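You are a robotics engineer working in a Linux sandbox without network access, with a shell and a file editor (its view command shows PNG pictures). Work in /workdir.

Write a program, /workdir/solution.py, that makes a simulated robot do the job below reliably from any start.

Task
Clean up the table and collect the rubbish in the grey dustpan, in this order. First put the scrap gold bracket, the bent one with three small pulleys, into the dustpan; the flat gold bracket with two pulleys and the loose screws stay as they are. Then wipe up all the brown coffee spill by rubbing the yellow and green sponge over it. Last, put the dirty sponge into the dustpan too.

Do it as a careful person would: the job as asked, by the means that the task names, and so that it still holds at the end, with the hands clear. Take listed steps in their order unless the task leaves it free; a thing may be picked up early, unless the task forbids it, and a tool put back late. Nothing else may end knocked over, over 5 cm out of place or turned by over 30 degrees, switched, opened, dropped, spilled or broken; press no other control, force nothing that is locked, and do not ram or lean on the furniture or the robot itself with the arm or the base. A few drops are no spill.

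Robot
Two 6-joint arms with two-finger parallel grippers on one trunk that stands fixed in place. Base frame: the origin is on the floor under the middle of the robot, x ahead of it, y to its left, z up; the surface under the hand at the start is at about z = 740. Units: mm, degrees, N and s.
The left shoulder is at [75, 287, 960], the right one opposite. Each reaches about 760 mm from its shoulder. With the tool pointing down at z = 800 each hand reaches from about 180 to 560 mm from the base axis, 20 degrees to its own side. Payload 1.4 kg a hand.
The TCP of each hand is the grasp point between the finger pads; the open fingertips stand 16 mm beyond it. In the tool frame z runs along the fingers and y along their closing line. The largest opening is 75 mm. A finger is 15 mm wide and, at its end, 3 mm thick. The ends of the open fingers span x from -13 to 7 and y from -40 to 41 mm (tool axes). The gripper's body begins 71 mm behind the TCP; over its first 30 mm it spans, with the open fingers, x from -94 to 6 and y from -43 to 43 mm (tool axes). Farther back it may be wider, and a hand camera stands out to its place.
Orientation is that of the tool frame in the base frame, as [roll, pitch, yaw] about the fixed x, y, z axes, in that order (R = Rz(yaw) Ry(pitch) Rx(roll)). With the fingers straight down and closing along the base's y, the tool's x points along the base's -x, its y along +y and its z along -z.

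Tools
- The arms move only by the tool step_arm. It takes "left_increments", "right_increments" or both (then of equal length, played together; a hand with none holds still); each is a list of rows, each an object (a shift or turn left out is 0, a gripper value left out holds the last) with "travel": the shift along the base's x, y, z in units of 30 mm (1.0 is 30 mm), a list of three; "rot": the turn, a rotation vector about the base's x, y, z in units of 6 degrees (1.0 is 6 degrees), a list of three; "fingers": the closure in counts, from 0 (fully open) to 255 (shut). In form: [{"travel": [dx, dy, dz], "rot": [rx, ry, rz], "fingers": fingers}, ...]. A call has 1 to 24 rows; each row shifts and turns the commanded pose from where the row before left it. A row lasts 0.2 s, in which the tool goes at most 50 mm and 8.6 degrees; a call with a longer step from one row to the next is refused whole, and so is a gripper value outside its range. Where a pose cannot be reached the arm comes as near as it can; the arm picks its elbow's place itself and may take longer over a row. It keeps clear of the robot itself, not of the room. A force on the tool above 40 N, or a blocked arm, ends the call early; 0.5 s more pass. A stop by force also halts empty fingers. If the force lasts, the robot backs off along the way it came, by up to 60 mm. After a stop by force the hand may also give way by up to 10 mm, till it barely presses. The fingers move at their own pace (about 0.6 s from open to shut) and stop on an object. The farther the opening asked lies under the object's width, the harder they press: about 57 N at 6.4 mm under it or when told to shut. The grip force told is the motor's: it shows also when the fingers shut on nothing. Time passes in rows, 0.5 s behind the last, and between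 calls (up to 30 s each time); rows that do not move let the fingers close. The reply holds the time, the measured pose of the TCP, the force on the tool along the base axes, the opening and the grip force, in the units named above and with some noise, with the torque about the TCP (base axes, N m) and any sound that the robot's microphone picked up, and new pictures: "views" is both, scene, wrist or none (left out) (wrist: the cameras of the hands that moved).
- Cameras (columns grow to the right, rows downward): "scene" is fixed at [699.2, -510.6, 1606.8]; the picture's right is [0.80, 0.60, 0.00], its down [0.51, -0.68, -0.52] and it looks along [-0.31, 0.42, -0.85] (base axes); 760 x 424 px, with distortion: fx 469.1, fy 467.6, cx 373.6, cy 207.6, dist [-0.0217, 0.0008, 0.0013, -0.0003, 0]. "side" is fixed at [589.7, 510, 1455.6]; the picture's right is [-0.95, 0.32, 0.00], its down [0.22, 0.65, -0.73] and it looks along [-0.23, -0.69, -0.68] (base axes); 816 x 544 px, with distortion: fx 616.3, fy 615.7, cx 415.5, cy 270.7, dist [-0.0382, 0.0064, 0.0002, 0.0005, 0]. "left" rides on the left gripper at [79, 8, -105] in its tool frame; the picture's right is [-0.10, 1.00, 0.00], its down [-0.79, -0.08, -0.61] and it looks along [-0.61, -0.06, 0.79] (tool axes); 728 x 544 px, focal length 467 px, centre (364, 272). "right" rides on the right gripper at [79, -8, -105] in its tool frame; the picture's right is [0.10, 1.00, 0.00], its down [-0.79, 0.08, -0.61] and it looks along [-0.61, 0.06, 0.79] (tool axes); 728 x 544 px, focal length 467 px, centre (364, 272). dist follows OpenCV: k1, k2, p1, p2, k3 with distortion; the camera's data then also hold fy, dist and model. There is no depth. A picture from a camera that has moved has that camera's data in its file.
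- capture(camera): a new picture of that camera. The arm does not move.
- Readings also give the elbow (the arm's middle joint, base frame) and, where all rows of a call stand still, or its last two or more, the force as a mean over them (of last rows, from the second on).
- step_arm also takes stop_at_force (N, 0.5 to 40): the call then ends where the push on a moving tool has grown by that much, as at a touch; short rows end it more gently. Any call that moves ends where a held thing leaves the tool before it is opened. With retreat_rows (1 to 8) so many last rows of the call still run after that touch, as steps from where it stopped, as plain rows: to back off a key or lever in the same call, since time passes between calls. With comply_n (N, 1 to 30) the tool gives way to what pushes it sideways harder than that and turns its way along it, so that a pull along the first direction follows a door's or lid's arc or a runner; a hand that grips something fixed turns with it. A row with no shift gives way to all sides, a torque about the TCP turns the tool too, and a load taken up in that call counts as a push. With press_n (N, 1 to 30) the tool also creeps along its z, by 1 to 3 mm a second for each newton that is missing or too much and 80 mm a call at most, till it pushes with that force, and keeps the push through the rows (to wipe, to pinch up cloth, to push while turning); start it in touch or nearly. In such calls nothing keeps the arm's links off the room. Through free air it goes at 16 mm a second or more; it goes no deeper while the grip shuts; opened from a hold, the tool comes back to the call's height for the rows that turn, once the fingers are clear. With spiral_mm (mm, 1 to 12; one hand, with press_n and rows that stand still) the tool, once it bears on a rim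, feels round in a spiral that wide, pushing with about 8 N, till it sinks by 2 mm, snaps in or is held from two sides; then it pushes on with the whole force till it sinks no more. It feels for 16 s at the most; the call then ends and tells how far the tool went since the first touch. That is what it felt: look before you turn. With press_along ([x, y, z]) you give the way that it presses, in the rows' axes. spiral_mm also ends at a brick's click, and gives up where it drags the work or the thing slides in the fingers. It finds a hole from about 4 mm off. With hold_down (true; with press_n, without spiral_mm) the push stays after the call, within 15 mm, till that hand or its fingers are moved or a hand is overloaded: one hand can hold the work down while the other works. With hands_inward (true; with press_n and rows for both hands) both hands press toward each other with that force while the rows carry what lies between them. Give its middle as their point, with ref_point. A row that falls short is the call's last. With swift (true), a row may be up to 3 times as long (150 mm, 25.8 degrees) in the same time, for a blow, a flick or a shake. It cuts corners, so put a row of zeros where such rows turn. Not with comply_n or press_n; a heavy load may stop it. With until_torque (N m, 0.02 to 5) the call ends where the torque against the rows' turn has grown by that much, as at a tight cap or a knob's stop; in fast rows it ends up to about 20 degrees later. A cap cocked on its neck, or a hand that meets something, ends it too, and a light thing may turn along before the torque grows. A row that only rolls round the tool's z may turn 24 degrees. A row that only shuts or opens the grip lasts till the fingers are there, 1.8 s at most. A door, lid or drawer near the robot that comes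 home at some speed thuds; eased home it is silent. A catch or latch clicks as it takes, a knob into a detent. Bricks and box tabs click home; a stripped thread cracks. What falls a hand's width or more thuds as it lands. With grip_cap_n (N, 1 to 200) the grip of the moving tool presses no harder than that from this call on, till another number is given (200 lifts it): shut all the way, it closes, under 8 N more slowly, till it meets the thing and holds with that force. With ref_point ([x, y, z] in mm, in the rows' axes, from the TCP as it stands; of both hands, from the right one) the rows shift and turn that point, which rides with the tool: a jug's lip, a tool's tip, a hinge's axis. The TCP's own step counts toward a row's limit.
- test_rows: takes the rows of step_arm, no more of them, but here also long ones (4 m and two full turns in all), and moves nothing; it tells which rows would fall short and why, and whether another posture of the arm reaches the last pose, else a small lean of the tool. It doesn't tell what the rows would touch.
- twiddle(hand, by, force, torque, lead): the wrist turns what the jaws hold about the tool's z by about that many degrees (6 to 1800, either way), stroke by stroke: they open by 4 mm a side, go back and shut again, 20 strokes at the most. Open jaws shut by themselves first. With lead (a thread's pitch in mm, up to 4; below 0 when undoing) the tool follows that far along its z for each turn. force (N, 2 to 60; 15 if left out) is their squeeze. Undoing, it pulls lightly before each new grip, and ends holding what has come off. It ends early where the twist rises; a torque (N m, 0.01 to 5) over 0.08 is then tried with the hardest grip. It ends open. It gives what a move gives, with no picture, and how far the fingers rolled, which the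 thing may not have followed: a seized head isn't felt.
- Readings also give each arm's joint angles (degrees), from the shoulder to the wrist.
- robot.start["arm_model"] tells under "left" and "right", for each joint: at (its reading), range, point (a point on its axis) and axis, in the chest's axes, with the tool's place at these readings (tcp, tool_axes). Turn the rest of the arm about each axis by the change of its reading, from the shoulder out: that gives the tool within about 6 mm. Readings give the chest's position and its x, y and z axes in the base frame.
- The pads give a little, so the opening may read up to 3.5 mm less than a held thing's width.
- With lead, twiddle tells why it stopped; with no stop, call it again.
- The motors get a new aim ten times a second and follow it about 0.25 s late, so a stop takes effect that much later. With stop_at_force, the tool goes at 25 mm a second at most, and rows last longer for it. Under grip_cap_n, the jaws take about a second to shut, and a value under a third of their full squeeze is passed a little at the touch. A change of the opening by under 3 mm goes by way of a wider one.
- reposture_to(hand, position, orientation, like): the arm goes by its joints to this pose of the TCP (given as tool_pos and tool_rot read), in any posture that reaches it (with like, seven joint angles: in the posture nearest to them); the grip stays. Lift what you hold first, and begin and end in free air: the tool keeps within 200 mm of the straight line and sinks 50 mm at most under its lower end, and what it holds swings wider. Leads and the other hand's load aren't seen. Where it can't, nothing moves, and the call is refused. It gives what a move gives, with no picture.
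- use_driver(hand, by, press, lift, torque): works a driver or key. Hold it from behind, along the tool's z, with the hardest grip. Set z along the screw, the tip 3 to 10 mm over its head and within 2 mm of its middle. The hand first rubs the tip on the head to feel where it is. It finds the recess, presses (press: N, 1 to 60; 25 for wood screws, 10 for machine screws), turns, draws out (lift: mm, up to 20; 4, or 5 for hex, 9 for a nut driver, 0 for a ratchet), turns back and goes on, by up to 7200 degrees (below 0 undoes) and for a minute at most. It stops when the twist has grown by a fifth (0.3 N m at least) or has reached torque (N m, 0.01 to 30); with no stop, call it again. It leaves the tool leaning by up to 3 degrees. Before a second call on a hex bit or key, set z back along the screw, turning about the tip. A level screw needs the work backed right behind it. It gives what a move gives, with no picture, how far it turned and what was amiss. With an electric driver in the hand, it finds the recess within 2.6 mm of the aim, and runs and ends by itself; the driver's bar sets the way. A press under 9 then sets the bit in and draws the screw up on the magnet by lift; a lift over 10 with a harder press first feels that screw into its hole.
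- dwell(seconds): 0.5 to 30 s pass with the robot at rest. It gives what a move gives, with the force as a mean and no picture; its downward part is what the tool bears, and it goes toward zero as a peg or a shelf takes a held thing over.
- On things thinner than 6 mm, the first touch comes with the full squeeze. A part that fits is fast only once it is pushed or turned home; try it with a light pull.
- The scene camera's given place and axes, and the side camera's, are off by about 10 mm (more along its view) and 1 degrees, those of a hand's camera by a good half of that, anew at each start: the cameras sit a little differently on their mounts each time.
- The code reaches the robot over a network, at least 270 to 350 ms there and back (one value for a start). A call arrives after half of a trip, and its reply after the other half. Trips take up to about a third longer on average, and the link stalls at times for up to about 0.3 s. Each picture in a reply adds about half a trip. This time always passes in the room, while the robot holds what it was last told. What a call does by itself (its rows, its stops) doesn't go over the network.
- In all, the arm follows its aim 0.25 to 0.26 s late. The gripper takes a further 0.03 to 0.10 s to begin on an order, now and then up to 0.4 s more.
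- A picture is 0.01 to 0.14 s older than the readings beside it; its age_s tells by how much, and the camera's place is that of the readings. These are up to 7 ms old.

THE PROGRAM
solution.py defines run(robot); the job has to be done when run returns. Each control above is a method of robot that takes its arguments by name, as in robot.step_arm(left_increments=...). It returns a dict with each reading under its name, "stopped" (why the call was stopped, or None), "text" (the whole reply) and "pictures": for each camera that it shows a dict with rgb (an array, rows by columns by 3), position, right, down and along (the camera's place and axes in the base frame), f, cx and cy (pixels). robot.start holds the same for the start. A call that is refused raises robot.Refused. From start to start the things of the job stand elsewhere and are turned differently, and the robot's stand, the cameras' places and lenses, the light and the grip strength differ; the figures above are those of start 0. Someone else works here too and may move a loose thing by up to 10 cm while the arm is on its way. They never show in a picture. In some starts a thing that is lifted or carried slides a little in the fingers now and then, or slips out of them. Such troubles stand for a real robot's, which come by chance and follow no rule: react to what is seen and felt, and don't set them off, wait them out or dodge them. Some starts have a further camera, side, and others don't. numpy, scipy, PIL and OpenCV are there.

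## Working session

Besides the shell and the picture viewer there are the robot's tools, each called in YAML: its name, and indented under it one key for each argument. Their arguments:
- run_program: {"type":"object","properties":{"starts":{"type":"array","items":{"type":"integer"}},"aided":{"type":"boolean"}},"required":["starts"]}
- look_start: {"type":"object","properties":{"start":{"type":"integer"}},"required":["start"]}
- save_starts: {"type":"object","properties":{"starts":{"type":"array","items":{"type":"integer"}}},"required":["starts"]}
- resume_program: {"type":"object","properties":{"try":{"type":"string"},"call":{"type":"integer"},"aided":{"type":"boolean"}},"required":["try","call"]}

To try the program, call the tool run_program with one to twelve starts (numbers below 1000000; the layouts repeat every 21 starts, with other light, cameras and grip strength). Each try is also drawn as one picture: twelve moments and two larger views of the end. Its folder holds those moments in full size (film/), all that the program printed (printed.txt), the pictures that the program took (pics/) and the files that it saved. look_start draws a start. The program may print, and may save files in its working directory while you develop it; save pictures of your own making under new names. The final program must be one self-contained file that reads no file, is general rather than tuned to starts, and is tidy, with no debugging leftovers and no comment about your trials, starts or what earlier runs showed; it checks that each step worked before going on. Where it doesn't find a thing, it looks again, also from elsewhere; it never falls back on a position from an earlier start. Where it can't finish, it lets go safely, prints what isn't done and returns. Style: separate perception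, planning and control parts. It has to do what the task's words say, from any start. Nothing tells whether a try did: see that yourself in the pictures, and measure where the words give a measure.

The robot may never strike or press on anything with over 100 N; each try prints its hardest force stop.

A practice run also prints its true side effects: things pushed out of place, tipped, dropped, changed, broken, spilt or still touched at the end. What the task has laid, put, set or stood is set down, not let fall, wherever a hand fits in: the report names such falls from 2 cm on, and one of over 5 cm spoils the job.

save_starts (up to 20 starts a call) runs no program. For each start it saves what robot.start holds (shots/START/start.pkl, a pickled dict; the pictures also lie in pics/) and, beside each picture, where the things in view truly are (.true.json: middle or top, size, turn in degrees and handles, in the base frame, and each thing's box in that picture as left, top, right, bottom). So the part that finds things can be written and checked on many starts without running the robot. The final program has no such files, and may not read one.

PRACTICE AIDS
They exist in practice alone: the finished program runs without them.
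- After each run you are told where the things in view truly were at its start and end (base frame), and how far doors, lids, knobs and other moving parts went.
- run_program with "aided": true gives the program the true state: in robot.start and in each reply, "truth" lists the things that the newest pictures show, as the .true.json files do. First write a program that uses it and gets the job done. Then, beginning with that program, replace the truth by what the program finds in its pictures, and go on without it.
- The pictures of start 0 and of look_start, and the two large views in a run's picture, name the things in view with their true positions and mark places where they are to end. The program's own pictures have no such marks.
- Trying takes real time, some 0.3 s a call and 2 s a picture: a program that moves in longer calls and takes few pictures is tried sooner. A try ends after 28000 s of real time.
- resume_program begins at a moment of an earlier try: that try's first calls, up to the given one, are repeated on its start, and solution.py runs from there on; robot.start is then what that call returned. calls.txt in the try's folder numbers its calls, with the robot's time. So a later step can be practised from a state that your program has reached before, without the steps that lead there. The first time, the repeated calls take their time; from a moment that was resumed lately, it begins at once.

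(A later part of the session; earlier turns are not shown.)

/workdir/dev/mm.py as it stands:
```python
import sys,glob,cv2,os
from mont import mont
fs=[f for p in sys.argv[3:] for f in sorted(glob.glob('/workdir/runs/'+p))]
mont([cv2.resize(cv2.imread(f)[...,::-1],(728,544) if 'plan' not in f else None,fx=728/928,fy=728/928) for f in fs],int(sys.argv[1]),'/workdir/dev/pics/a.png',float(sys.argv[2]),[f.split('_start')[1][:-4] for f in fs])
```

```bash
cd /workdir; ls runs/080_start197 runs/080_start197/pics runs/080_start197/film; cat runs/080_start197/calls.txt | cut -c1-260; cat runs/080_start197/printed.txt; cmp solution.py dev/bak/v080/final.py && echo same
```

```text
runs/080_start197:
calls.txt
film
film.png
pics
printed.txt
solution.py

runs/080_start197/film:
00_0s.png
01_7s.png
02_19s.png
03_25s.png
04_37s.png
05_47s.png
06_49s.png
07_56s.png
08_71s.png
09_77s.png
10_89s.png
11_95s.png

runs/080_start197/pics:
000_left.json
000_left.png
000_right.json
000_right.png
000_scene.json
000_scene.png
000_side.json
000_side.png
001_side.json
001_side.png
002_side.json
002_side.png
006_left.json
006_left.png
008_left.json
008_left.png
011_left.json
011_left.png
014_left.json
014_left.png
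018_right.json
018_right.png
021_right.json
021_right.png
024_right.json
024_right.png
026_right.json
026_right.png
029_side.json
029_side.png
030_scene.json
030_scene.png
031_side.json
031_side.png
032_scene.json
032_scene.png
033_side.json
033_side.png
036_right.json
036_right.png
037_side.json
037_side.png
041_right.json
041_right.png
054_right.json
054_right.png
058_right.json
058_right.png
071_right.json
071_right.png
1 0.3 s capture
2 1.6 s capture
3 4.6 s step_arm
4 6.9 s step_arm
5 8.0 s step_arm
6 11.8 s step_arm
7 12.8 s step_arm
8 15.4 s step_arm
9 16.7 s step_arm
10 18.5 s step_arm
11 19.6 s step_arm
12 25.0 s step_arm
13 28.9 s step_arm
14 30.0 s step_arm
15 33.7 s step_arm
16 34.8 s step_arm
17 37.3 s step_arm
18 38.3 s step_arm
19 40.2 s step_arm
20 41.3 s step_arm
21 46.9 s step_arm
22 47.3 s capture
23 47.8 s capture
24 48.5 s capture
25 49.1 s capture
26 51.0 s capture
27 56.4 s step_arm
28 57.5 s step_arm
29 58.6 s capture
30 65.5 s step_arm
31 67.0 s step_arm
32 68.1 s step_arm
33 69.9 s step_arm
34 71.2 s step_arm
35 72.4 s step_arm
36 73.5 s step_arm
37 74.7 s step_arm
38 75.8 s step_arm
39 76.9 s step_arm
40 77.9 s step_arm
41 79.0 s step_arm
42 80.0 s step_arm
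43 81.1 s step_arm
44 84.0 s step_arm
45 85.4 s step_arm
46 86.4 s step_arm
47 88.2 s step_arm
48 89.4 s step_arm
49 90.7 s step_arm
50 92.0 s step_arm
51 93.0 s step_arm
52 94.2 s step_arm
53 95.3 s step_arm
54 96.4 s step_arm
55 97.4 s step_arm
56 98.5 s step_arm
57 99.6 s step_arm
58 105.7 s step_arm
same
```

View /workdir/runs/080_start197/film.png

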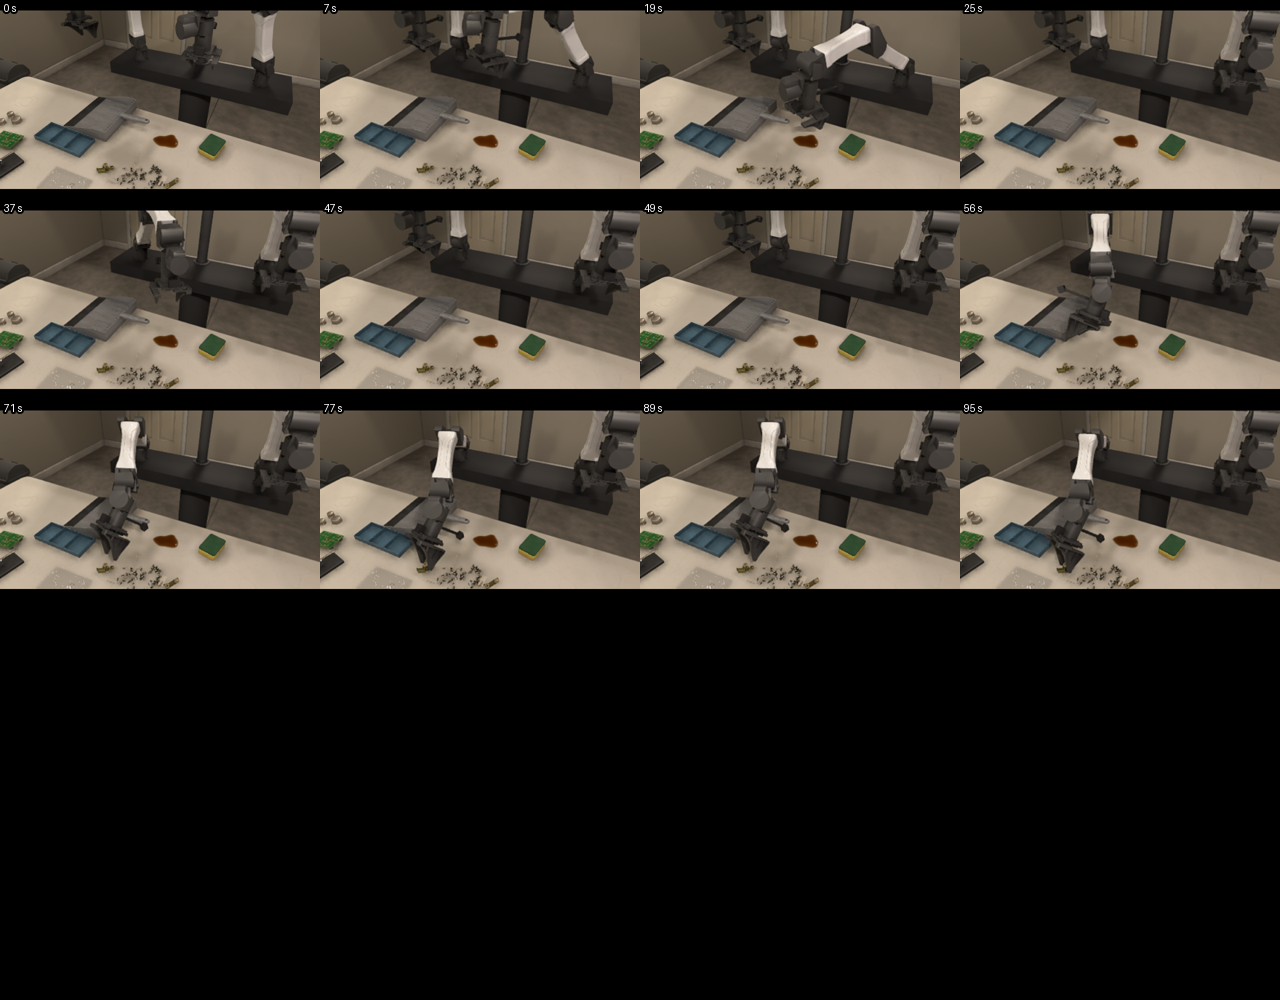

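```bash
cd /workdir/dev; python mm.py 2 0.9 '080_start197/pics/0[4-7]*_right.png'; grep -n "^def \|^class \|    def " p3.py p2.py | head -150
```

```text
p3.py:5:class Trouble(Exception):
p3.py:13:class Arm:
p3.py:16:    def __init__(self, robot, side):
p3.py:25:    def read(self, name):
p3.py:29:    def reach(self):
p3.py:33:    def reading(self):
p3.py:37:    def pose(self):
p3.py:41:    def aim(self):
p3.py:45:    def opening(self):
p3.py:48:    def feels_load(self):
p3.py:51:    def sees_load(self):
p3.py:58:    def parts(self):
p3.py:67:    def _shot(self):
p3.py:73:    def _settle(self):
p3.py:81:    def _send(self, rows, **options):
p3.py:97:    def follow(self, poses, stride=35.0, opening=None):
p3.py:112:    def nudge(self, shift, stride=12.0):
p3.py:115:    def set_fingers(self, opening):
p3.py:120:    def pinch(self, opening):
p3.py:128:    def shoot(self):
p3.py:132:    def look(self):
p3.py:135:    def travel(self, goal, terrain, opening=FULL_OPENING):
p3.py:147:    def lower(self, goal, direction):
p3.py:168:    def rise(self, height):
p3.py:178:    def withdraw(self):
p3.py:191:    def shake_off(self):
p3.py:206:    def let_go(self):
p3.py:214:def closure(opening):
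p3.py:218:class Cleanup:
p3.py:221:    def __init__(self, robot):
p3.py:235:    def other(self, arm):
p3.py:238:    def arm_near(self, place):
p3.py:241:    def terrain(self, without=None, with_handle=True, avoided=False):
p3.py:245:    def rest(self, arm, *shunned):
p3.py:250:    def send(self, arm, pose, opening=FULL_OPENING):
p3.py:255:    def shoot(self, arm, place, distance, aside=0.0, rolls=(0,)):
p3.py:259:    def look_at(self, arm, place, distance=250.0):
p3.py:262:    def fixed_view(self, name):
p3.py:268:    def fixed_views(self):
p3.py:271:    def clear_views(self):
p3.py:277:    def searching_views(self):
p3.py:286:    def search(self, find):
p3.py:289:    def recognise(self, kind, view, lenience=0.0):
p3.py:292:    def map_clutter(self, view, thing):
p3.py:299:    def note_pan(self, views):
p3.py:308:    def pan_is_in_place(self):
p3.py:316:    def align_fixed_cameras(self):
p3.py:323:    def survey(self):
p3.py:342:    def best_grasp(self, arm, kind, thing, plan_uses):
p3.py:346:    def examine(self, arm, kind, place, lenience=0.0):
p3.py:361:    def locate(self, kind, arm=None):
p3.py:371:    def resight(self, arm, grasp, doubt):
p3.py:392:    def straddle(self, arm, grasp):
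p3.py:416:    def pick_up(self, arm, grasp):
p3.py:433:    def check_load(self, arm):
p3.py:442:    def carry(self, arm, plan_uses):
p3.py:453:    def set_down(self, arm, spot):
p3.py:462:    def put_back(self, arm):
p3.py:468:    def spots_in_pan(self, arm, grasp):
p3.py:472:    def spots_to_pass_on(self, arm, grasp):
p3.py:483:    def spots_aside(self, arm, grasp):
p3.py:488:    def wipes(self, arm, grasp):
p3.py:493:    def take(self, kind, plan_uses, cost_limit=np.inf):
p3.py:527:    def lies_in_pan(self, kind):
p3.py:533:    def put_in_pan(self, kind):
p3.py:542:    def rub(self, arm, wipe, rounds=3):
p3.py:563:    def spill_views(self, arm):
p3.py:570:    def stains(self, arm):
p3.py:582:    def wipe(self):
p3.py:601:    def recover(self):
p3.py:614:    def persist(self, step):
p3.py:629:    def clear_hands(self):
p3.py:635:    def run(self):
p3.py:653:def run(robot):
p2.py:5:def pads_on_middle(thing, poses, _opening):
p2.py:12:def pads_on_tube(bracket, poses, opening):
p2.py:29:class Grip:
p2.py:42:class Kind:
p2.py:70:class Reach:
p2.py:73:    def __init__(self, base):
p2.py:77:    def rotation(azimuth, pitch=0.0, swing=0.0, roll=0.0):
p2.py:81:    def azimuth(self, point):
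p2.py:84:    def posture(self, pose):
p2.py:91:    def slack(self, pose):
p2.py:104:    def strain(self, *poses):
p2.py:109:    def drawn_in(self, pose):
p2.py:116:class Terrain:
p2.py:119:    def __init__(self, pan, clutter, things=(), with_handle=True):
p2.py:135:    def snag(self, thing):
p2.py:143:    def depth(self, pose, body, least=0.0):
p2.py:149:    def hindrance(self, pose, opening):
p2.py:160:class Grasp:
p2.py:170:    def squeezed(self):
p2.py:173:    def load(self):
p2.py:176:    def poses_for(self, centres, yaws):
p2.py:182:    def moved(self, centre, yaw, cost=0.0):
p2.py:187:def visiting_strain(reach, pose):
p2.py:192:def plan_grasps(reach, kind, thing, terrain, failures=()):
p2.py:217:def plan_set_downs(reach, grasp, places, terrain):
p2.py:231:def pan_places(pan, kind):
p2.py:235:def free_places(terrain, near):
p2.py:243:def kept_off(places, body, obstacle, side, gap):
p2.py:249:def plan_zigzags(grasp, yaw, spill, pan, gap):
p2.py:276:class Wipe:
p2.py:282:def plan_wipe(reach, grasp, yaw, zigzag, dirt, ground):
p2.py:303:def plan_wipes(reach, grasp, spill, pan, gap, ground):
p2.py:312:def choose_grasp(grasps, plan_uses):
p2.py:324:def plan_look(reach, mount, target, distance, aside=0.0, rolls=(0,)):
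p2.py:337:def plan_rest(reach, shunned):
p2.py:345:def plan_travel(reach, start, goal, body, terrain):
p2.py:356:def plan_rows(start, poses, stride):
```

View /workdir/dev/pics/a.png

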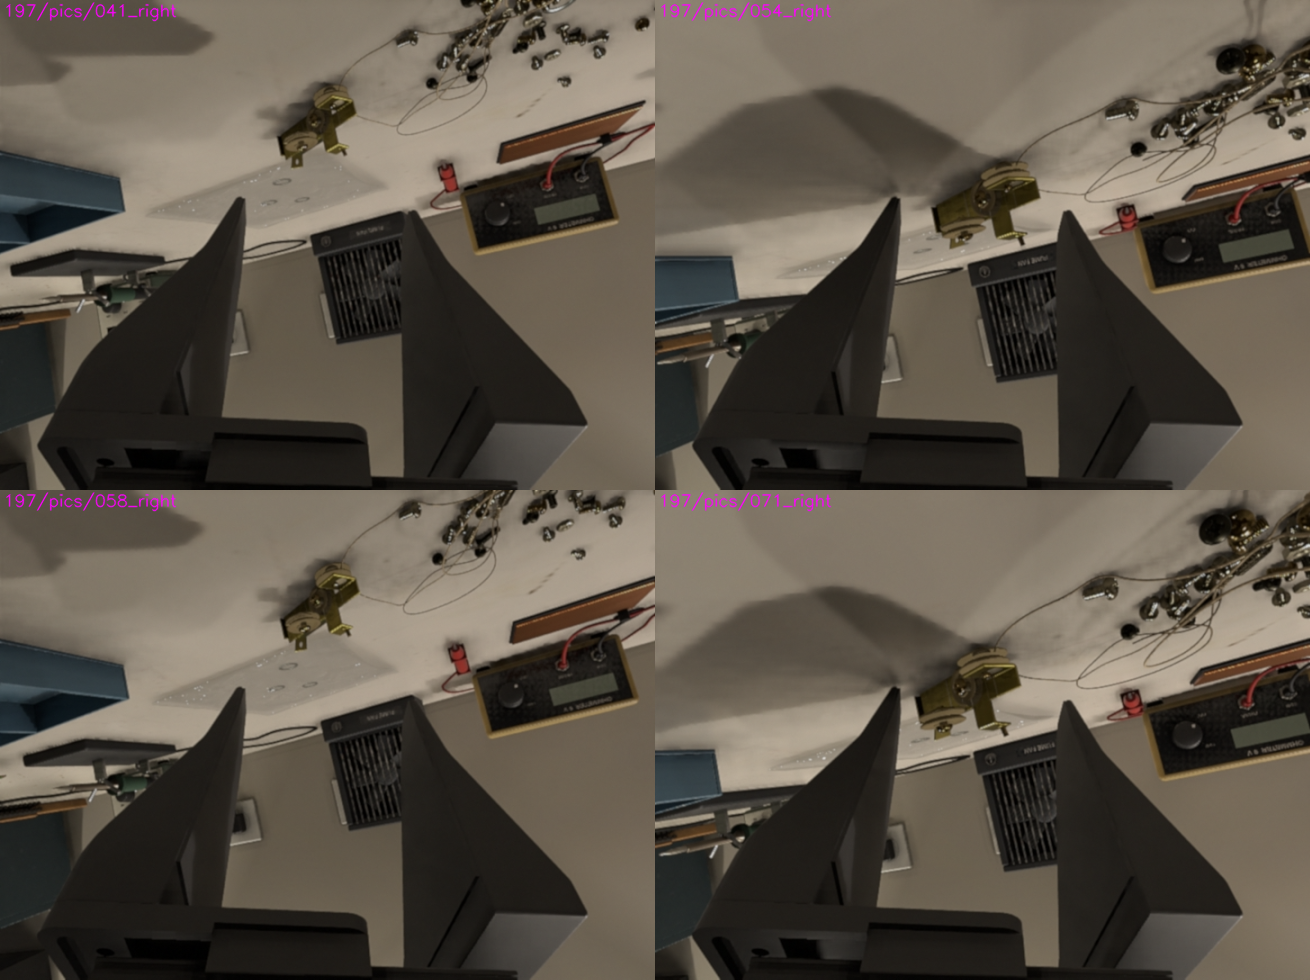

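```bash
cd /workdir/dev; sed -n 1,216p p3.py
```

```text
# --------------------------------------------------------------------------------------------------
# Control
# --------------------------------------------------------------------------------------------------

class Trouble(Exception):
    """A step went wrong in a way that another attempt may mend."""


# A fit that breaks down on a poor picture is a setback like any other.
SETBACKS = (Trouble, ArithmeticError, ValueError, cv2.error)


class Arm:
    """One arm's readings, the pose that it was last told, and its simple moves."""

    def __init__(self, robot, side):
        self.robot, self.side, self.reply = robot, side, robot.start
        joints = robot.start["arm_model"][side]["point"]
        self.shoulder = at_height(joints[0], joints[1][2]) + robot.start["chest position"]
        self.command = self.reading
        self.eye = HandEye(self._shot(), self.shoulder)
        self.grasp = None
        self.setbacks_with_grasp = 0

    def read(self, name):
        return np.asarray(self.reply[f"{self.side}_{name}"], float)

    @property
    def reach(self):
        return Reach(self.shoulder + self.eye.shift)

    @property
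    def reading(self):
        return Pose(self.read("tool_pos"), turn("xyz", self.read("tool_rot")))

    @property
    def pose(self):
        return self.eye.corrected(self.reading)

    @property
    def aim(self):
        return self.eye.corrected(self.command)

    @property
    def opening(self):
        return float(self.read("width"))

    def feels_load(self):
        return self.opening > 3 and self.read("grip_force") > 2.5

    def sees_load(self):
        view = self.look()
        between = self.pose.to_base(combinations([-25, 35], [-15, 15], [0, 25]))
        share = np.mean((view.gold() | view.green())[view.silhouette(between) > 0])
        check(self.grasp.kind.name, None, f"held {share:.2f} w {self.opening}", view, self)  #D
        return share > 0.05 and self.read("grip_force") > 2.5

    def parts(self):
        """Convex parts that enclose the arm and its hand."""
        frame = self.reach.rotation(*self.reach.posture(self.pose)[:2])
        wrist = self.pose.to_base(WRIST) + WRIST_MOTORS @ frame.T
        links = ([self.reach.base, self.read("elbow")], [self.read("elbow"), wrist[0]], wrist)
        cube = combinations(*[[-45, 45]] * 3) @ frame.T
        return ([self.pose.to_base(part) for part in hand_parts(self.opening)]
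                + [np.vstack([joint + cube for joint in link]) for link in links])

    def _shot(self):
        pictures = self.reply.get("pictures") or {}
        if self.side not in pictures:
            pictures = self.robot.capture(camera=self.side)["pictures"]
        return Shot(pictures[self.side], self.reading, self.opening)

    def _settle(self):
        """Makes the pose that is read the commanded one, after a call that fell short."""
        self.command = self.reading
        with suppress(self.robot.Refused):
            self.reply = self.robot.reposture_to(
                hand=self.side, position=self.read("tool_pos").tolist(),
                orientation=self.read("tool_rot").tolist(), like=self.read("joint angles").tolist())

    def _send(self, rows, **options):
        """Plays rows and tells whether all of them were carried out."""
        try:
            self.reply = self.robot.step_arm(**{f"{self.side}_increments": rows}, **options)
            stopped = self.reply["stopped"]
        except self.robot.Refused as refusal:
            stopped = str(refusal)
        trace(self, rows, options)  #D
        if not stopped and "out of reach" not in self.reply["text"]:
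            return True
        self._settle()
        # The robot reports a loss also when a thing merely settles between the fingers.
        if stopped and ("left the tool" not in stopped or self.grasp and not self.feels_load()):
            raise Trouble(f"the {self.side} arm was stopped: {stopped}")
        return False

    def follow(self, poses, stride=35.0, opening=None):
        """Goes through the poses and tells whether it got to the last."""
        fingers = {} if opening is None else {"fingers": closure(opening)}
        steps = plan_rows(self.command, [self.eye.as_read(pose) for pose in poses], stride)
        for first in range(0, len(steps), ROWS_PER_CALL):
            rows = []
            for step in steps[first:first + ROWS_PER_CALL]:
                shift, rotation = self.command.way_to(step)
                rows.append({"travel": (shift / 30).tolist(), "rot": (rotation / 6).tolist(),
                             **fingers})
                self.command = step
            if not self._send(rows):
                return False
        return True

    def nudge(self, shift, stride=12.0):
        return self.follow([self.aim.shifted(shift)], stride)

    def set_fingers(self, opening):
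        for _ in range(3):
            if self._send([{"fingers": closure(opening)}, {}, {}, {}], grip_cap_n=GRIP_FORCE):
                break

    def pinch(self, opening):
        """Closes the fingers gently from that opening, with their lower tip on the bench."""
        sink = -self.pose.tip_rise(PINCH_STEP)
        rows = [{"travel": (sink / 30).tolist(), "fingers": closure(width)}
                for width in np.arange(opening, 0, -PINCH_STEP)]
        self.command = self.command.shifted(len(rows) * sink)
        self._send(rows, grip_cap_n=PINCH_FORCE)

    def shoot(self):
        self._send([{}], views="wrist")
        return self._shot()

    def look(self):
        return self.eye.view(self.shoot())

    def travel(self, goal, terrain, opening=FULL_OPENING):
        """Goes to a pose, or to as near over it as is safe, and arrives there from above."""
        if self.grasp:
            body, opening = np.vstack([hand_points(self.opening), self.grasp.load()]), None
        else:
            body = hand_points(max(self.opening, opening))
        for _ in range(3):
            if self.follow(plan_travel(self.reach, self.aim, goal, body, terrain), opening=opening):
                break
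        if apart(self.pose.position, goal.position) > 30:
            raise Trouble(f"the {self.side} arm did not get where it was sent")

    def lower(self, goal, direction):
        """Feels down a line through the goal till the hand rests; gives its height over it."""
        slope, lost = direction / -direction[2], 0.0
        height = self.pose.position[2] - goal.position[2]
        for _ in range(30):
            step = np.clip(height / 5, 6, 15)
            astray = goal.position - height * slope - self.pose.position
            slanting = np.clip(height - PLUMB_STRETCH, 0, step)
            onward = (slanting * slope + 0.7 * astray * (slanting > 0)) * LEVEL
            if not self.nudge(onward - step * UP, stride=8.0) and not self.grasp:
                raise Trouble(f"the {self.side} arm is at the end of its reach")
            before, height = height, self.pose.position[2] - goal.position[2]
            lost = lost + step - (before - height) if before - height < step / 2 else 0.0
            lag = self.pose.position[2] - self.aim.position[2]
            if lost > 7 and lag > np.interp(height, [8, 20], [11, 26]):
                self.nudge((lost - 3) * UP)
                return height
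            if height < -25:
                break
        raise Trouble(f"the {self.side} hand did not meet the bench")

    def rise(self, height):
        """Lifts the hand by a little, however much the joints stick."""
        z = self.pose.position[2] + height
        self.nudge((z - self.aim.position[2]) * UP)
        for _ in range(6):
            missing = z - self.pose.position[2]
            if missing < 1.5:
                break
            self.nudge(max(missing, 4.0) * UP)

    def withdraw(self):
        """Backs the open hand out along its fingers, or lifts what it holds straight up."""
        for _ in range(3):
            missing = TABLE_Z + LIFT_HEIGHT - self.pose.position[2]
            if missing < 5:
                break
            lag = max(self.pose.position[2] - self.aim.position[2], 0)
            freed = self.aim.shifted((lag + 8) * UP)
            way = [freed.shifted(rise * UP) if self.grasp else freed.drawn_back(rise)
                   for rise in np.linspace(0, missing, 4)]
            if self.follow([self.reach.drawn_in(pose) for pose in way], stride=14.0):
                break

    def shake_off(self):
        """Lifts the open hand a little, and shakes it for as long as a thing clings to a finger."""
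        before, space = self.look(), self.pose.to_base(combinations([-40, 50], [-50, 50], [0, 35]))
        shaking_z = self.pose.position[2] + 4
        self.rise(10.0)
        axis = self.reading.rotation[:, 2]
        rows = [{"rot": (axis * angle / 6).tolist()} for angle in (12, *[-24, 24] * 9, -12, 0)]
        for _ in range(30):
            after = self.look()
            if not rides_along(before, after, space):
                return
            self.nudge((shaking_z - self.aim.position[2]) * UP)
            self._send(rows, swift=True)
            before = after

    def let_go(self):
        grasp, self.grasp, self.setbacks_with_grasp = self.grasp, None, 0
        self.set_fingers(grasp.grip.opening)
        if grasp.kind.may_cling:
            self.shake_off()
        self.withdraw()


def closure(opening):
    return int(round(255 * np.clip(1 - opening / FULL_OPENING, 0, 1)))
```

```bash
cd /workdir/dev; sed -n 216,660p p3.py
```

```text
class Cleanup:
    """The job, step by step, with what is known of the bench."""

    def __init__(self, robot):
        self.robot = robot
        self.arms = [Arm(robot, side) for side in ("left", "right")]
        self.camera_shifts = {name: np.zeros(3) for name in ("side", "scene")
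                              if name in robot.start["pictures"]}
        self.clutter = np.zeros(BENCH.shape, bool)
        self.pan = None
        self.spill = None
        self.things = {}
        self.failed_grasps = []
        self.wiping_passes = 0

    # ---- Looking and getting about

    def other(self, arm):
        return self.arms[1 - self.arms.index(arm)]

    def arm_near(self, place):
        return min(self.arms, key=lambda arm: apart(arm.reach.base, place))

    def terrain(self, without=None, with_handle=True, avoided=False):
        things = [thing for kind, thing in self.things.items() if kind is not without]
        return Terrain(self.pan, self.clutter | avoided, things, with_handle)

    def rest(self, arm, *shunned):
        pose = plan_rest(arm.reach, [self.other(arm).pose.position, *shunned])
        if np.linalg.norm(arm.pose.position - pose.position) > 30:
            arm.travel(pose, self.terrain())

    def send(self, arm, pose, opening=FULL_OPENING):
        if not self.other(arm).grasp:
            self.rest(self.other(arm), pose.position)
        arm.travel(pose, self.terrain(), opening)

    def shoot(self, arm, place, distance, aside=0.0, rolls=(0,)):
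        self.send(arm, plan_look(arm.reach, arm.eye.mount, place, distance, aside, rolls))
        return arm.shoot()

    def look_at(self, arm, place, distance=250.0):
        return arm.eye.view(self.shoot(arm, place, distance, rolls=(0, -45, 45, -80, 80)))

    def fixed_view(self, name):
        picture = self.robot.capture(camera=name)["pictures"][name]
        view = View(picture, self.camera_shifts[name] + picture["position"], picture_axes(picture))
        view.hide([part for arm in self.arms for part in arm.parts()], 2)
        return view

    def fixed_views(self):
        return map(self.fixed_view, self.camera_shifts)

    def clear_views(self):
        """The fixed cameras' views with both arms out of the way."""
        for arm in self.arms:
            self.rest(arm)
        return list(self.fixed_views())

    def searching_views(self):
        """Ever more laborious looks: by the fixed cameras, then by the hands from many places."""
        yield from self.fixed_views()
        yield from self.clear_views()
        for arm in self.arms[::-1]:
            for x, share in ((420, 0.1), (420, 1.0), (600, 1.2), (620, 0.3)):
                if not arm.grasp:
                    yield self.look_at(arm, np.array([x, share * arm.reach.base[1], TABLE_Z]), 420)

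    def search(self, find):
        return (found for view in self.searching_views() for found in find(view))

    def recognise(self, kind, view, lenience=0.0):
        return [thing for thing in kind.find(view) if thing.size[1] > kind.least_width - lenience]

    def map_clutter(self, view, thing):
        parts = [*self.pan.parts(margin=15), widened(self.spill.outline, 20),
                 replace(thing, size=np.add(thing.size, [6, 4, 0])).points()]
        clutter, seen = find_clutter(view, parts)
        near = seen & (apart(BENCH.xy, view.origin) < 1.7 * (view.origin[2] - TABLE_Z))
        self.clutter[near] = clutter[near]

    def note_pan(self, views):
        """Takes the dustpan's place from these views; what lies in it goes along."""
        for pan in find_dustpans(*views):
            before, self.pan = self.pan, pan
            for thing in self.things.values():
                if before.holds(thing.centre):
                    thing.centre = self.pan.to_base(before.to_own(thing.centre))
        check("pan", self.pan)  #D

    def pan_is_in_place(self):
        """Tells whether the dustpan is seen where it stood; if not, it is looked for anew."""
        if any(PanMatcher(view).confirms(self.pan) for view in self.fixed_views()):
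            return True
        print("PAN DOUBT"); note("PAN DOUBT")  #D
        self.note_pan(self.clear_views())
        return False

    def align_fixed_cameras(self):
        """Makes them agree on the spill's place; one that does not see it is used no more."""
        centres = [follow_spill(view, self.spill) for view in self.clear_views()]
        shifts = {name: self.camera_shifts[name] + self.spill.centre - centre
                  for name, centre in zip(self.camera_shifts, centres) if centre is not None}
        self.camera_shifts = shifts or self.camera_shifts

    def survey(self):
        """Finds the dustpan and the spill, and makes all the cameras agree on the spill's place."""
        self.pan = next(self.search(find_dustpans), None)
        self.spill = self.spill or next(self.search(find_spills), None)
        if self.pan is None or self.spill is None:
            raise Trouble(f"the {'dustpan' if self.spill else 'spill'} was not found")
        for arm in self.arms:
            looks = ((370, 0.3), (370, -0.3), (290, 0.0), (220, 0.0))
            shots = [self.shoot(arm, self.spill.centre, *look) for look in looks]
            arm.eye.seat_camera(shots)
            if not arm.eye.level(shots, self.spill):
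                self.spill = None
                raise Trouble(f"the {arm.side} hand's camera did not see the spill")
            self.spill = complete_spill(arm.eye.view(shots[-1]), self.spill)
        self.align_fixed_cameras()
        self.note_pan(self.clear_views())

    # ---- Picking up and setting down

    def best_grasp(self, arm, kind, thing, plan_uses):
        grasps = plan_grasps(arm.reach, kind, thing, self.terrain(without=kind), self.failed_grasps)
        return choose_grasp(grasps, lambda grasp: plan_uses(arm, grasp))

    def examine(self, arm, kind, place, lenience=0.0):
        """Looks closely at a thing and at what lies round it."""
        for _ in range(3):
            view = self.look_at(arm, place)
            thing = nearest(self.recognise(kind, view, lenience), place)
            if thing is None:
                return None
            if thing.whole and apart(thing.centre, place) < 45:
                break
            place = thing.centre
        self.map_clutter(view, thing)
        self.things[kind] = thing
        check(kind.name, thing, "examine", view)  #D
        return thing

    def locate(self, kind, arm=None):
        """Finds a thing and measures it with the given hand's camera, or with the nearer hand's."""
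        for rough in self.search(lambda view: self.recognise(kind, view, lenience=3.0)):
            check(kind.name, rough, "rough")  #D
            looker = arm or self.arm_near(rough.centre)
            thing = self.examine(looker, kind, rough.centre)
            if thing:
                return looker, thing
        raise Trouble(f"the {kind.name} was not found")

    def resight(self, arm, grasp, doubt):
        """Moves a grasp to where its thing now appears, given the doubt in the hand's height."""
        view, last = arm.look(), grasp.thing
        if not self.pan.holds(last.centre):
            view.hide(self.pan.parts_before(last.centre, view.origin), 2)
            if view.share_in_sight(last) < 0.45:
                check(grasp.kind.name, last, "blind", view)  #D
                return grasp
        seen = nearest(grasp.kind.find(view, last), last.centre)
        check(grasp.kind.name, seen, "servo", view)  #D
        offset = seen.centre - last.centre if seen else np.full(3, np.inf)
        twist = skew(seen.yaw, last.yaw) if seen else 0.0
        if np.linalg.norm(offset) > 30 or abs(offset[2]) > 6 * doubt or abs(twist) > 15:
            raise Trouble(f"the {grasp.kind.name} is no longer where it was seen")
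        # Its apparent size tells its distance, which is weighed against the hand's height.
        ray = (seen.centre - view.origin) / np.linalg.norm(seen.centre - view.origin)
        offset -= ray * offset[2] * ray[2] / (ray[2] ** 2 + (doubt / RANGE_DOUBT) ** 2)
        arm.eye.sag += offset[2]
        note("offset", offset, twist)  #D
        return grasp.moved(last.centre + offset, last.yaw + twist)

    def straddle(self, arm, grasp):
        """Sets the open fingertips on the bench on both sides of a thing; gives the thing."""
        kind, hover = grasp.kind, grasp.thing.size[2] + HOVER_CLEARANCE
        self.send(arm, grasp.pose.drawn_back(hover + 22), grasp.grip.opening)
        lead = np.zeros(3)
        for attempt in range(4):
            arm.follow([grasp.pose.drawn_back(hover)], stride=12.0)
            grasp = self.resight(arm, grasp, doubt=7.0)
            touching = grasp.pose.drawn_back(-kind.tip_height).shifted(lead)
            height = arm.lower(touching, touching.rotation[:, 2])
            note("touch", height, arm.eye.sag)  #D
            if height + arm.eye.sag > 17:
                raise Trouble(f"the fingers met something on their way down to the {kind.name}")
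            arm.eye.sag += height
            grasp = self.resight(arm, grasp, doubt=1.2)
            miss = (grasp.pose.position - arm.pose.position) * LEVEL
            note("miss", miss @ turn("Z", grasp.thing.yaw))  #D
            along = miss - arm.pose.centring_shift(arm.pose.position + miss)
            if np.linalg.norm(along) < grasp.grip.tolerance + attempt / 2:
                return grasp.thing
            lead = lead + miss / 2
            arm.withdraw()
        raise Trouble(f"the fingers could not be set beside the {kind.name}")

    def pick_up(self, arm, grasp):
        show_grasp(self, arm, grasp)  #D
        kind, thing = grasp.kind, self.straddle(arm, grasp)
        if kind.tip_height:
            arm.rise(kind.tip_height)
        else:
            arm.pinch(grasp.grip.opening)
        arm.set_fingers(grasp.squeezed)
        centre = thing.centre - arm.pose.centring_shift(thing.centre)
        arm.grasp = replace(grasp, pose=arm.pose, thing=replace(thing, centre=centre))
        if not arm.feels_load():
            arm.let_go()
            raise Trouble(f"the fingers missed the {kind.name}")
        self.things.pop(kind, None)
        arm.withdraw()
        self.check_load(arm)

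    def check_load(self, arm):
        if not arm.sees_load():
            name = arm.grasp.kind.name
            if arm.feels_load():
                self.put_back(arm)
            else:
                arm.let_go()
            raise Trouble(f"the {name} is not in the hand")

    def carry(self, arm, plan_uses):
        """Brings the held thing over the best place for it."""
        spots = plan_uses(arm, arm.grasp)
        if not spots:
            self.put_back(arm)
            raise Trouble("no free place is within reach")
        show_grasp(self, arm, spots[0])  #D
        self.send(arm, spots[0].pose)
        self.check_load(arm)
        return spots[0]

    def set_down(self, arm, spot):
        height = arm.lower(spot.pose, -UP)
        note("set down", height)  #D
        if height > 25:
            raise Trouble(f"the {spot.kind.name} met something on its way down")
        self.things[spot.kind] = spot.thing
        arm.rise(3.0)
        arm.let_go()

    def put_back(self, arm):
        self.send(arm, arm.grasp.pose)
        self.set_down(arm, arm.grasp)

    # ---- What can be done with a grasp

    def spots_in_pan(self, arm, grasp):
        places = pan_places(self.pan, grasp.kind)
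        return plan_set_downs(arm.reach, grasp, places, self.terrain(without=grasp.kind))

    def spots_to_pass_on(self, arm, grasp):
        """Free, dry places between the arms, where the other hand can take the thing."""
        terrain = self.terrain(without=grasp.kind)
        wet = BENCH.filled(self.spill.outline) & (len(self.spill.dirt) > 0)
        places = free_places(self.terrain(without=grasp.kind, avoided=wet), self.spill.centre)
        taker = self.other(arm)
        spots = [replace(spot, cost=spot.cost + taking.cost)
                 for spot in plan_set_downs(arm.reach, grasp, places, terrain)
                 for taking in plan_grasps(taker.reach, spot.kind, spot.thing, terrain)[:1]]
        return sorted(spots, key=lambda spot: spot.cost)

    def spots_aside(self, arm, grasp):
        """Places that leave the other hand room to look at the spill."""
        place = self.spill.centre + [0, np.copysign(240, arm.shoulder[1]), 0]
        return plan_set_downs(arm.reach, grasp, place[None], self.terrain())

    def wipes(self, arm, grasp):
        gap = HANDLE_GAPS[min(self.wiping_passes, len(HANDLE_GAPS) - 1)]
        ground = self.terrain(without=SPONGE, with_handle=False)
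        return plan_wipes(arm.reach, grasp, self.spill, self.pan, gap, ground)

    def take(self, kind, plan_uses, cost_limit=np.inf):
        """Gets a thing into a hand that can make that use of it, passing it on if need be.

        A hand that holds it already keeps it only for a use that costs less than the limit.
        """
        holder = next((arm for arm in self.arms if arm.grasp), None)
        for limit in (cost_limit, np.inf, np.inf):
            if holder:
                useful = any(use.cost < limit for use in plan_uses(holder, holder.grasp))
                if useful and holder.setbacks_with_grasp < 2:
                    return holder
                self.set_down(holder, self.carry(holder, self.spots_to_pass_on))
            looker, thing = self.locate(kind, holder and self.other(holder))
            self.pan_is_in_place()
            for uses in (plan_uses, self.spots_to_pass_on):
                options = [(arm, self.best_grasp(arm, kind, thing, uses)) for arm in self.arms]
                options = [(arm, grasp) for arm, grasp in options if grasp]
                if options:
                    break
            else:
                raise Trouble(f"the {kind.name} is out of reach")
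            holder, grasp = min(options, key=lambda pair: pair[1].cost)
            if holder is not looker:
                thing = self.examine(holder, kind, thing.centre) or thing
                grasp = self.best_grasp(holder, kind, thing, uses) or grasp
            try:
                self.pick_up(holder, grasp)
            except Trouble:
                self.failed_grasps.append(grasp)
                raise
        raise Trouble(f"no way was found to hold the {kind.name}")

    # ---- The steps of the job

    def lies_in_pan(self, kind):
        self.pan_is_in_place()
        place = self.things[kind].centre
        thing = self.examine(self.arm_near(place), kind, place, lenience=5.0)
        return thing is not None and self.pan.holds(thing.centre)

    def put_in_pan(self, kind):
        arm = self.take(kind, self.spots_in_pan, CRAMPED_COST)
        spot = self.carry(arm, self.spots_in_pan)
        if not self.pan_is_in_place():
            spot = self.carry(arm, self.spots_in_pan)
        self.set_down(arm, spot)
        if not self.lies_in_pan(kind):
            raise Trouble(f"the {kind.name} is not seen in the dustpan")

    def rub(self, arm, wipe, rounds=3):
        """Rubs through the stroke ends, aiming beyond each by what the hand fell short of it."""
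        self.send(arm, wipe.entry)
        self.check_load(arm)
        height = arm.lower(wipe.entry, -UP)
        note("rub touch", height)  #D
        if abs(height) > 14:
            self.put_back(arm)
            raise Trouble("the sponge has shifted in the fingers")
        ends, press = wipe.stroke_ends, (height - WIPE_DEPTH) * UP
        leads = np.tile(press, (len(ends.position), 1))
        try:
            for index in list(range(len(leads))) * rounds:
                arm.follow([ends[index].shifted(leads[index])], stride=20.0)
                leads[index] += 0.9 * (ends[index].position - arm.pose.position) * LEVEL
                leads[index, :2] = leads[index, :2].clip(-28, 28)
                note("stroke", index, arm.pose.position - ends[index].position)  #D
        finally:
            arm.follow([wipe.entry.shifted(height * UP)], stride=20.0)
        arm.withdraw()

    def spill_views(self, arm):
        for aside in (0.0, 0.35, -0.35):
            view = arm.eye.view(self.shoot(arm, self.spill.centre, 260, aside))
            view.hide(self.other(arm).parts(), 2)
            yield view
        yield from self.clear_views()

    def stains(self, arm):
        """What a hand's camera still finds of the spill, and further views if some is hidden."""
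        found = []
        for view in self.spill_views(arm):
            view.hide(self.pan.parts(margin=4), 2)
            stains, in_sight = find_stains(view, self.spill)
            show_stains(view, self.spill, stains, in_sight)  #D
            found.append(stains[::1 + len(stains) // 300])
            if in_sight > 0.97:
                break
        return np.vstack(found)

    def wipe(self):
        arm = self.take(SPONGE, self.wipes)
        if not self.pan_is_in_place():
            arm = self.take(SPONGE, self.wipes)
        wipe = self.wipes(arm, arm.grasp)[0]
        note("wipe", wipe.cost, "entry", wipe.entry.position, wipe.stroke_ends.position[:, :2].ravel(), arm.reach.posture(wipe.entry))  #D
        self.rub(arm, wipe)
        self.wiping_passes += 1
        self.carry(arm, self.spots_aside)
        self.pan_is_in_place()
        self.spill.dirt = self.stains(self.other(arm))
        if len(self.spill.dirt):
            stained = BENCH.filled(flat_hull(self.spill.dirt))
            self.clutter &= ~grown(stained, 6 * self.wiping_passes)
            self.note_pan(self.clear_views())
            # The next pass may need another grip, or the other hand.
            self.set_down(arm, self.carry(arm, self.spots_to_pass_on))
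            raise Trouble("some coffee is left on the table")

    def recover(self):
        """Frees the hands after trouble; what is still held stays held."""
        for arm in self.arms:
            if arm.grasp and not arm.feels_load():
                lifted = arm.pose.position[2] > arm.grasp.pose.position[2] + 15
                if not (lifted and arm.sees_load()):
                    arm.let_go()
            arm.withdraw()
            if arm.grasp:
                arm.setbacks_with_grasp += 1
            else:
                arm.eye.sag = 0.0

    def persist(self, step):
        """Tries a step until it works; gives the last trouble if it never does."""
        trouble = None
        for _ in range(ATTEMPTS):
            try:
                if trouble:
                    self.recover()
                step()
                return None
            except SETBACKS as setback:
                trouble = setback
                if not isinstance(setback, Trouble): traceback.print_exc()  #D
                print("TROUBLE", trouble); note("TROUBLE", trouble)  #D
        return trouble

    def clear_hands(self):
        for arm in self.arms:
            if arm.grasp:
                self.put_back(arm)
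            self.rest(arm)

    def run(self):
        steps = [("survey the bench", self.survey),
                 ("put the bent bracket into the dustpan", lambda: self.put_in_pan(BRACKET)),
                 ("wipe up the coffee", self.wipe),
                 ("put the sponge into the dustpan", lambda: self.put_in_pan(SPONGE))]
        for index, (_, step) in enumerate(steps):
            trouble = self.persist(step)
            if trouble:
                print(f"Not done: {'; '.join(name for name, _ in steps[index:])} ({trouble}).")
                break
        else:
            print("Done: the bracket and the sponge lie in the dustpan and the coffee is wiped up.")
        final_look(self)  #D
        trouble = self.persist(self.clear_hands)
        if trouble:
            print(f"Not done: clear the hands ({trouble}).")


def run(robot):
    Cleanup(robot).run()
```

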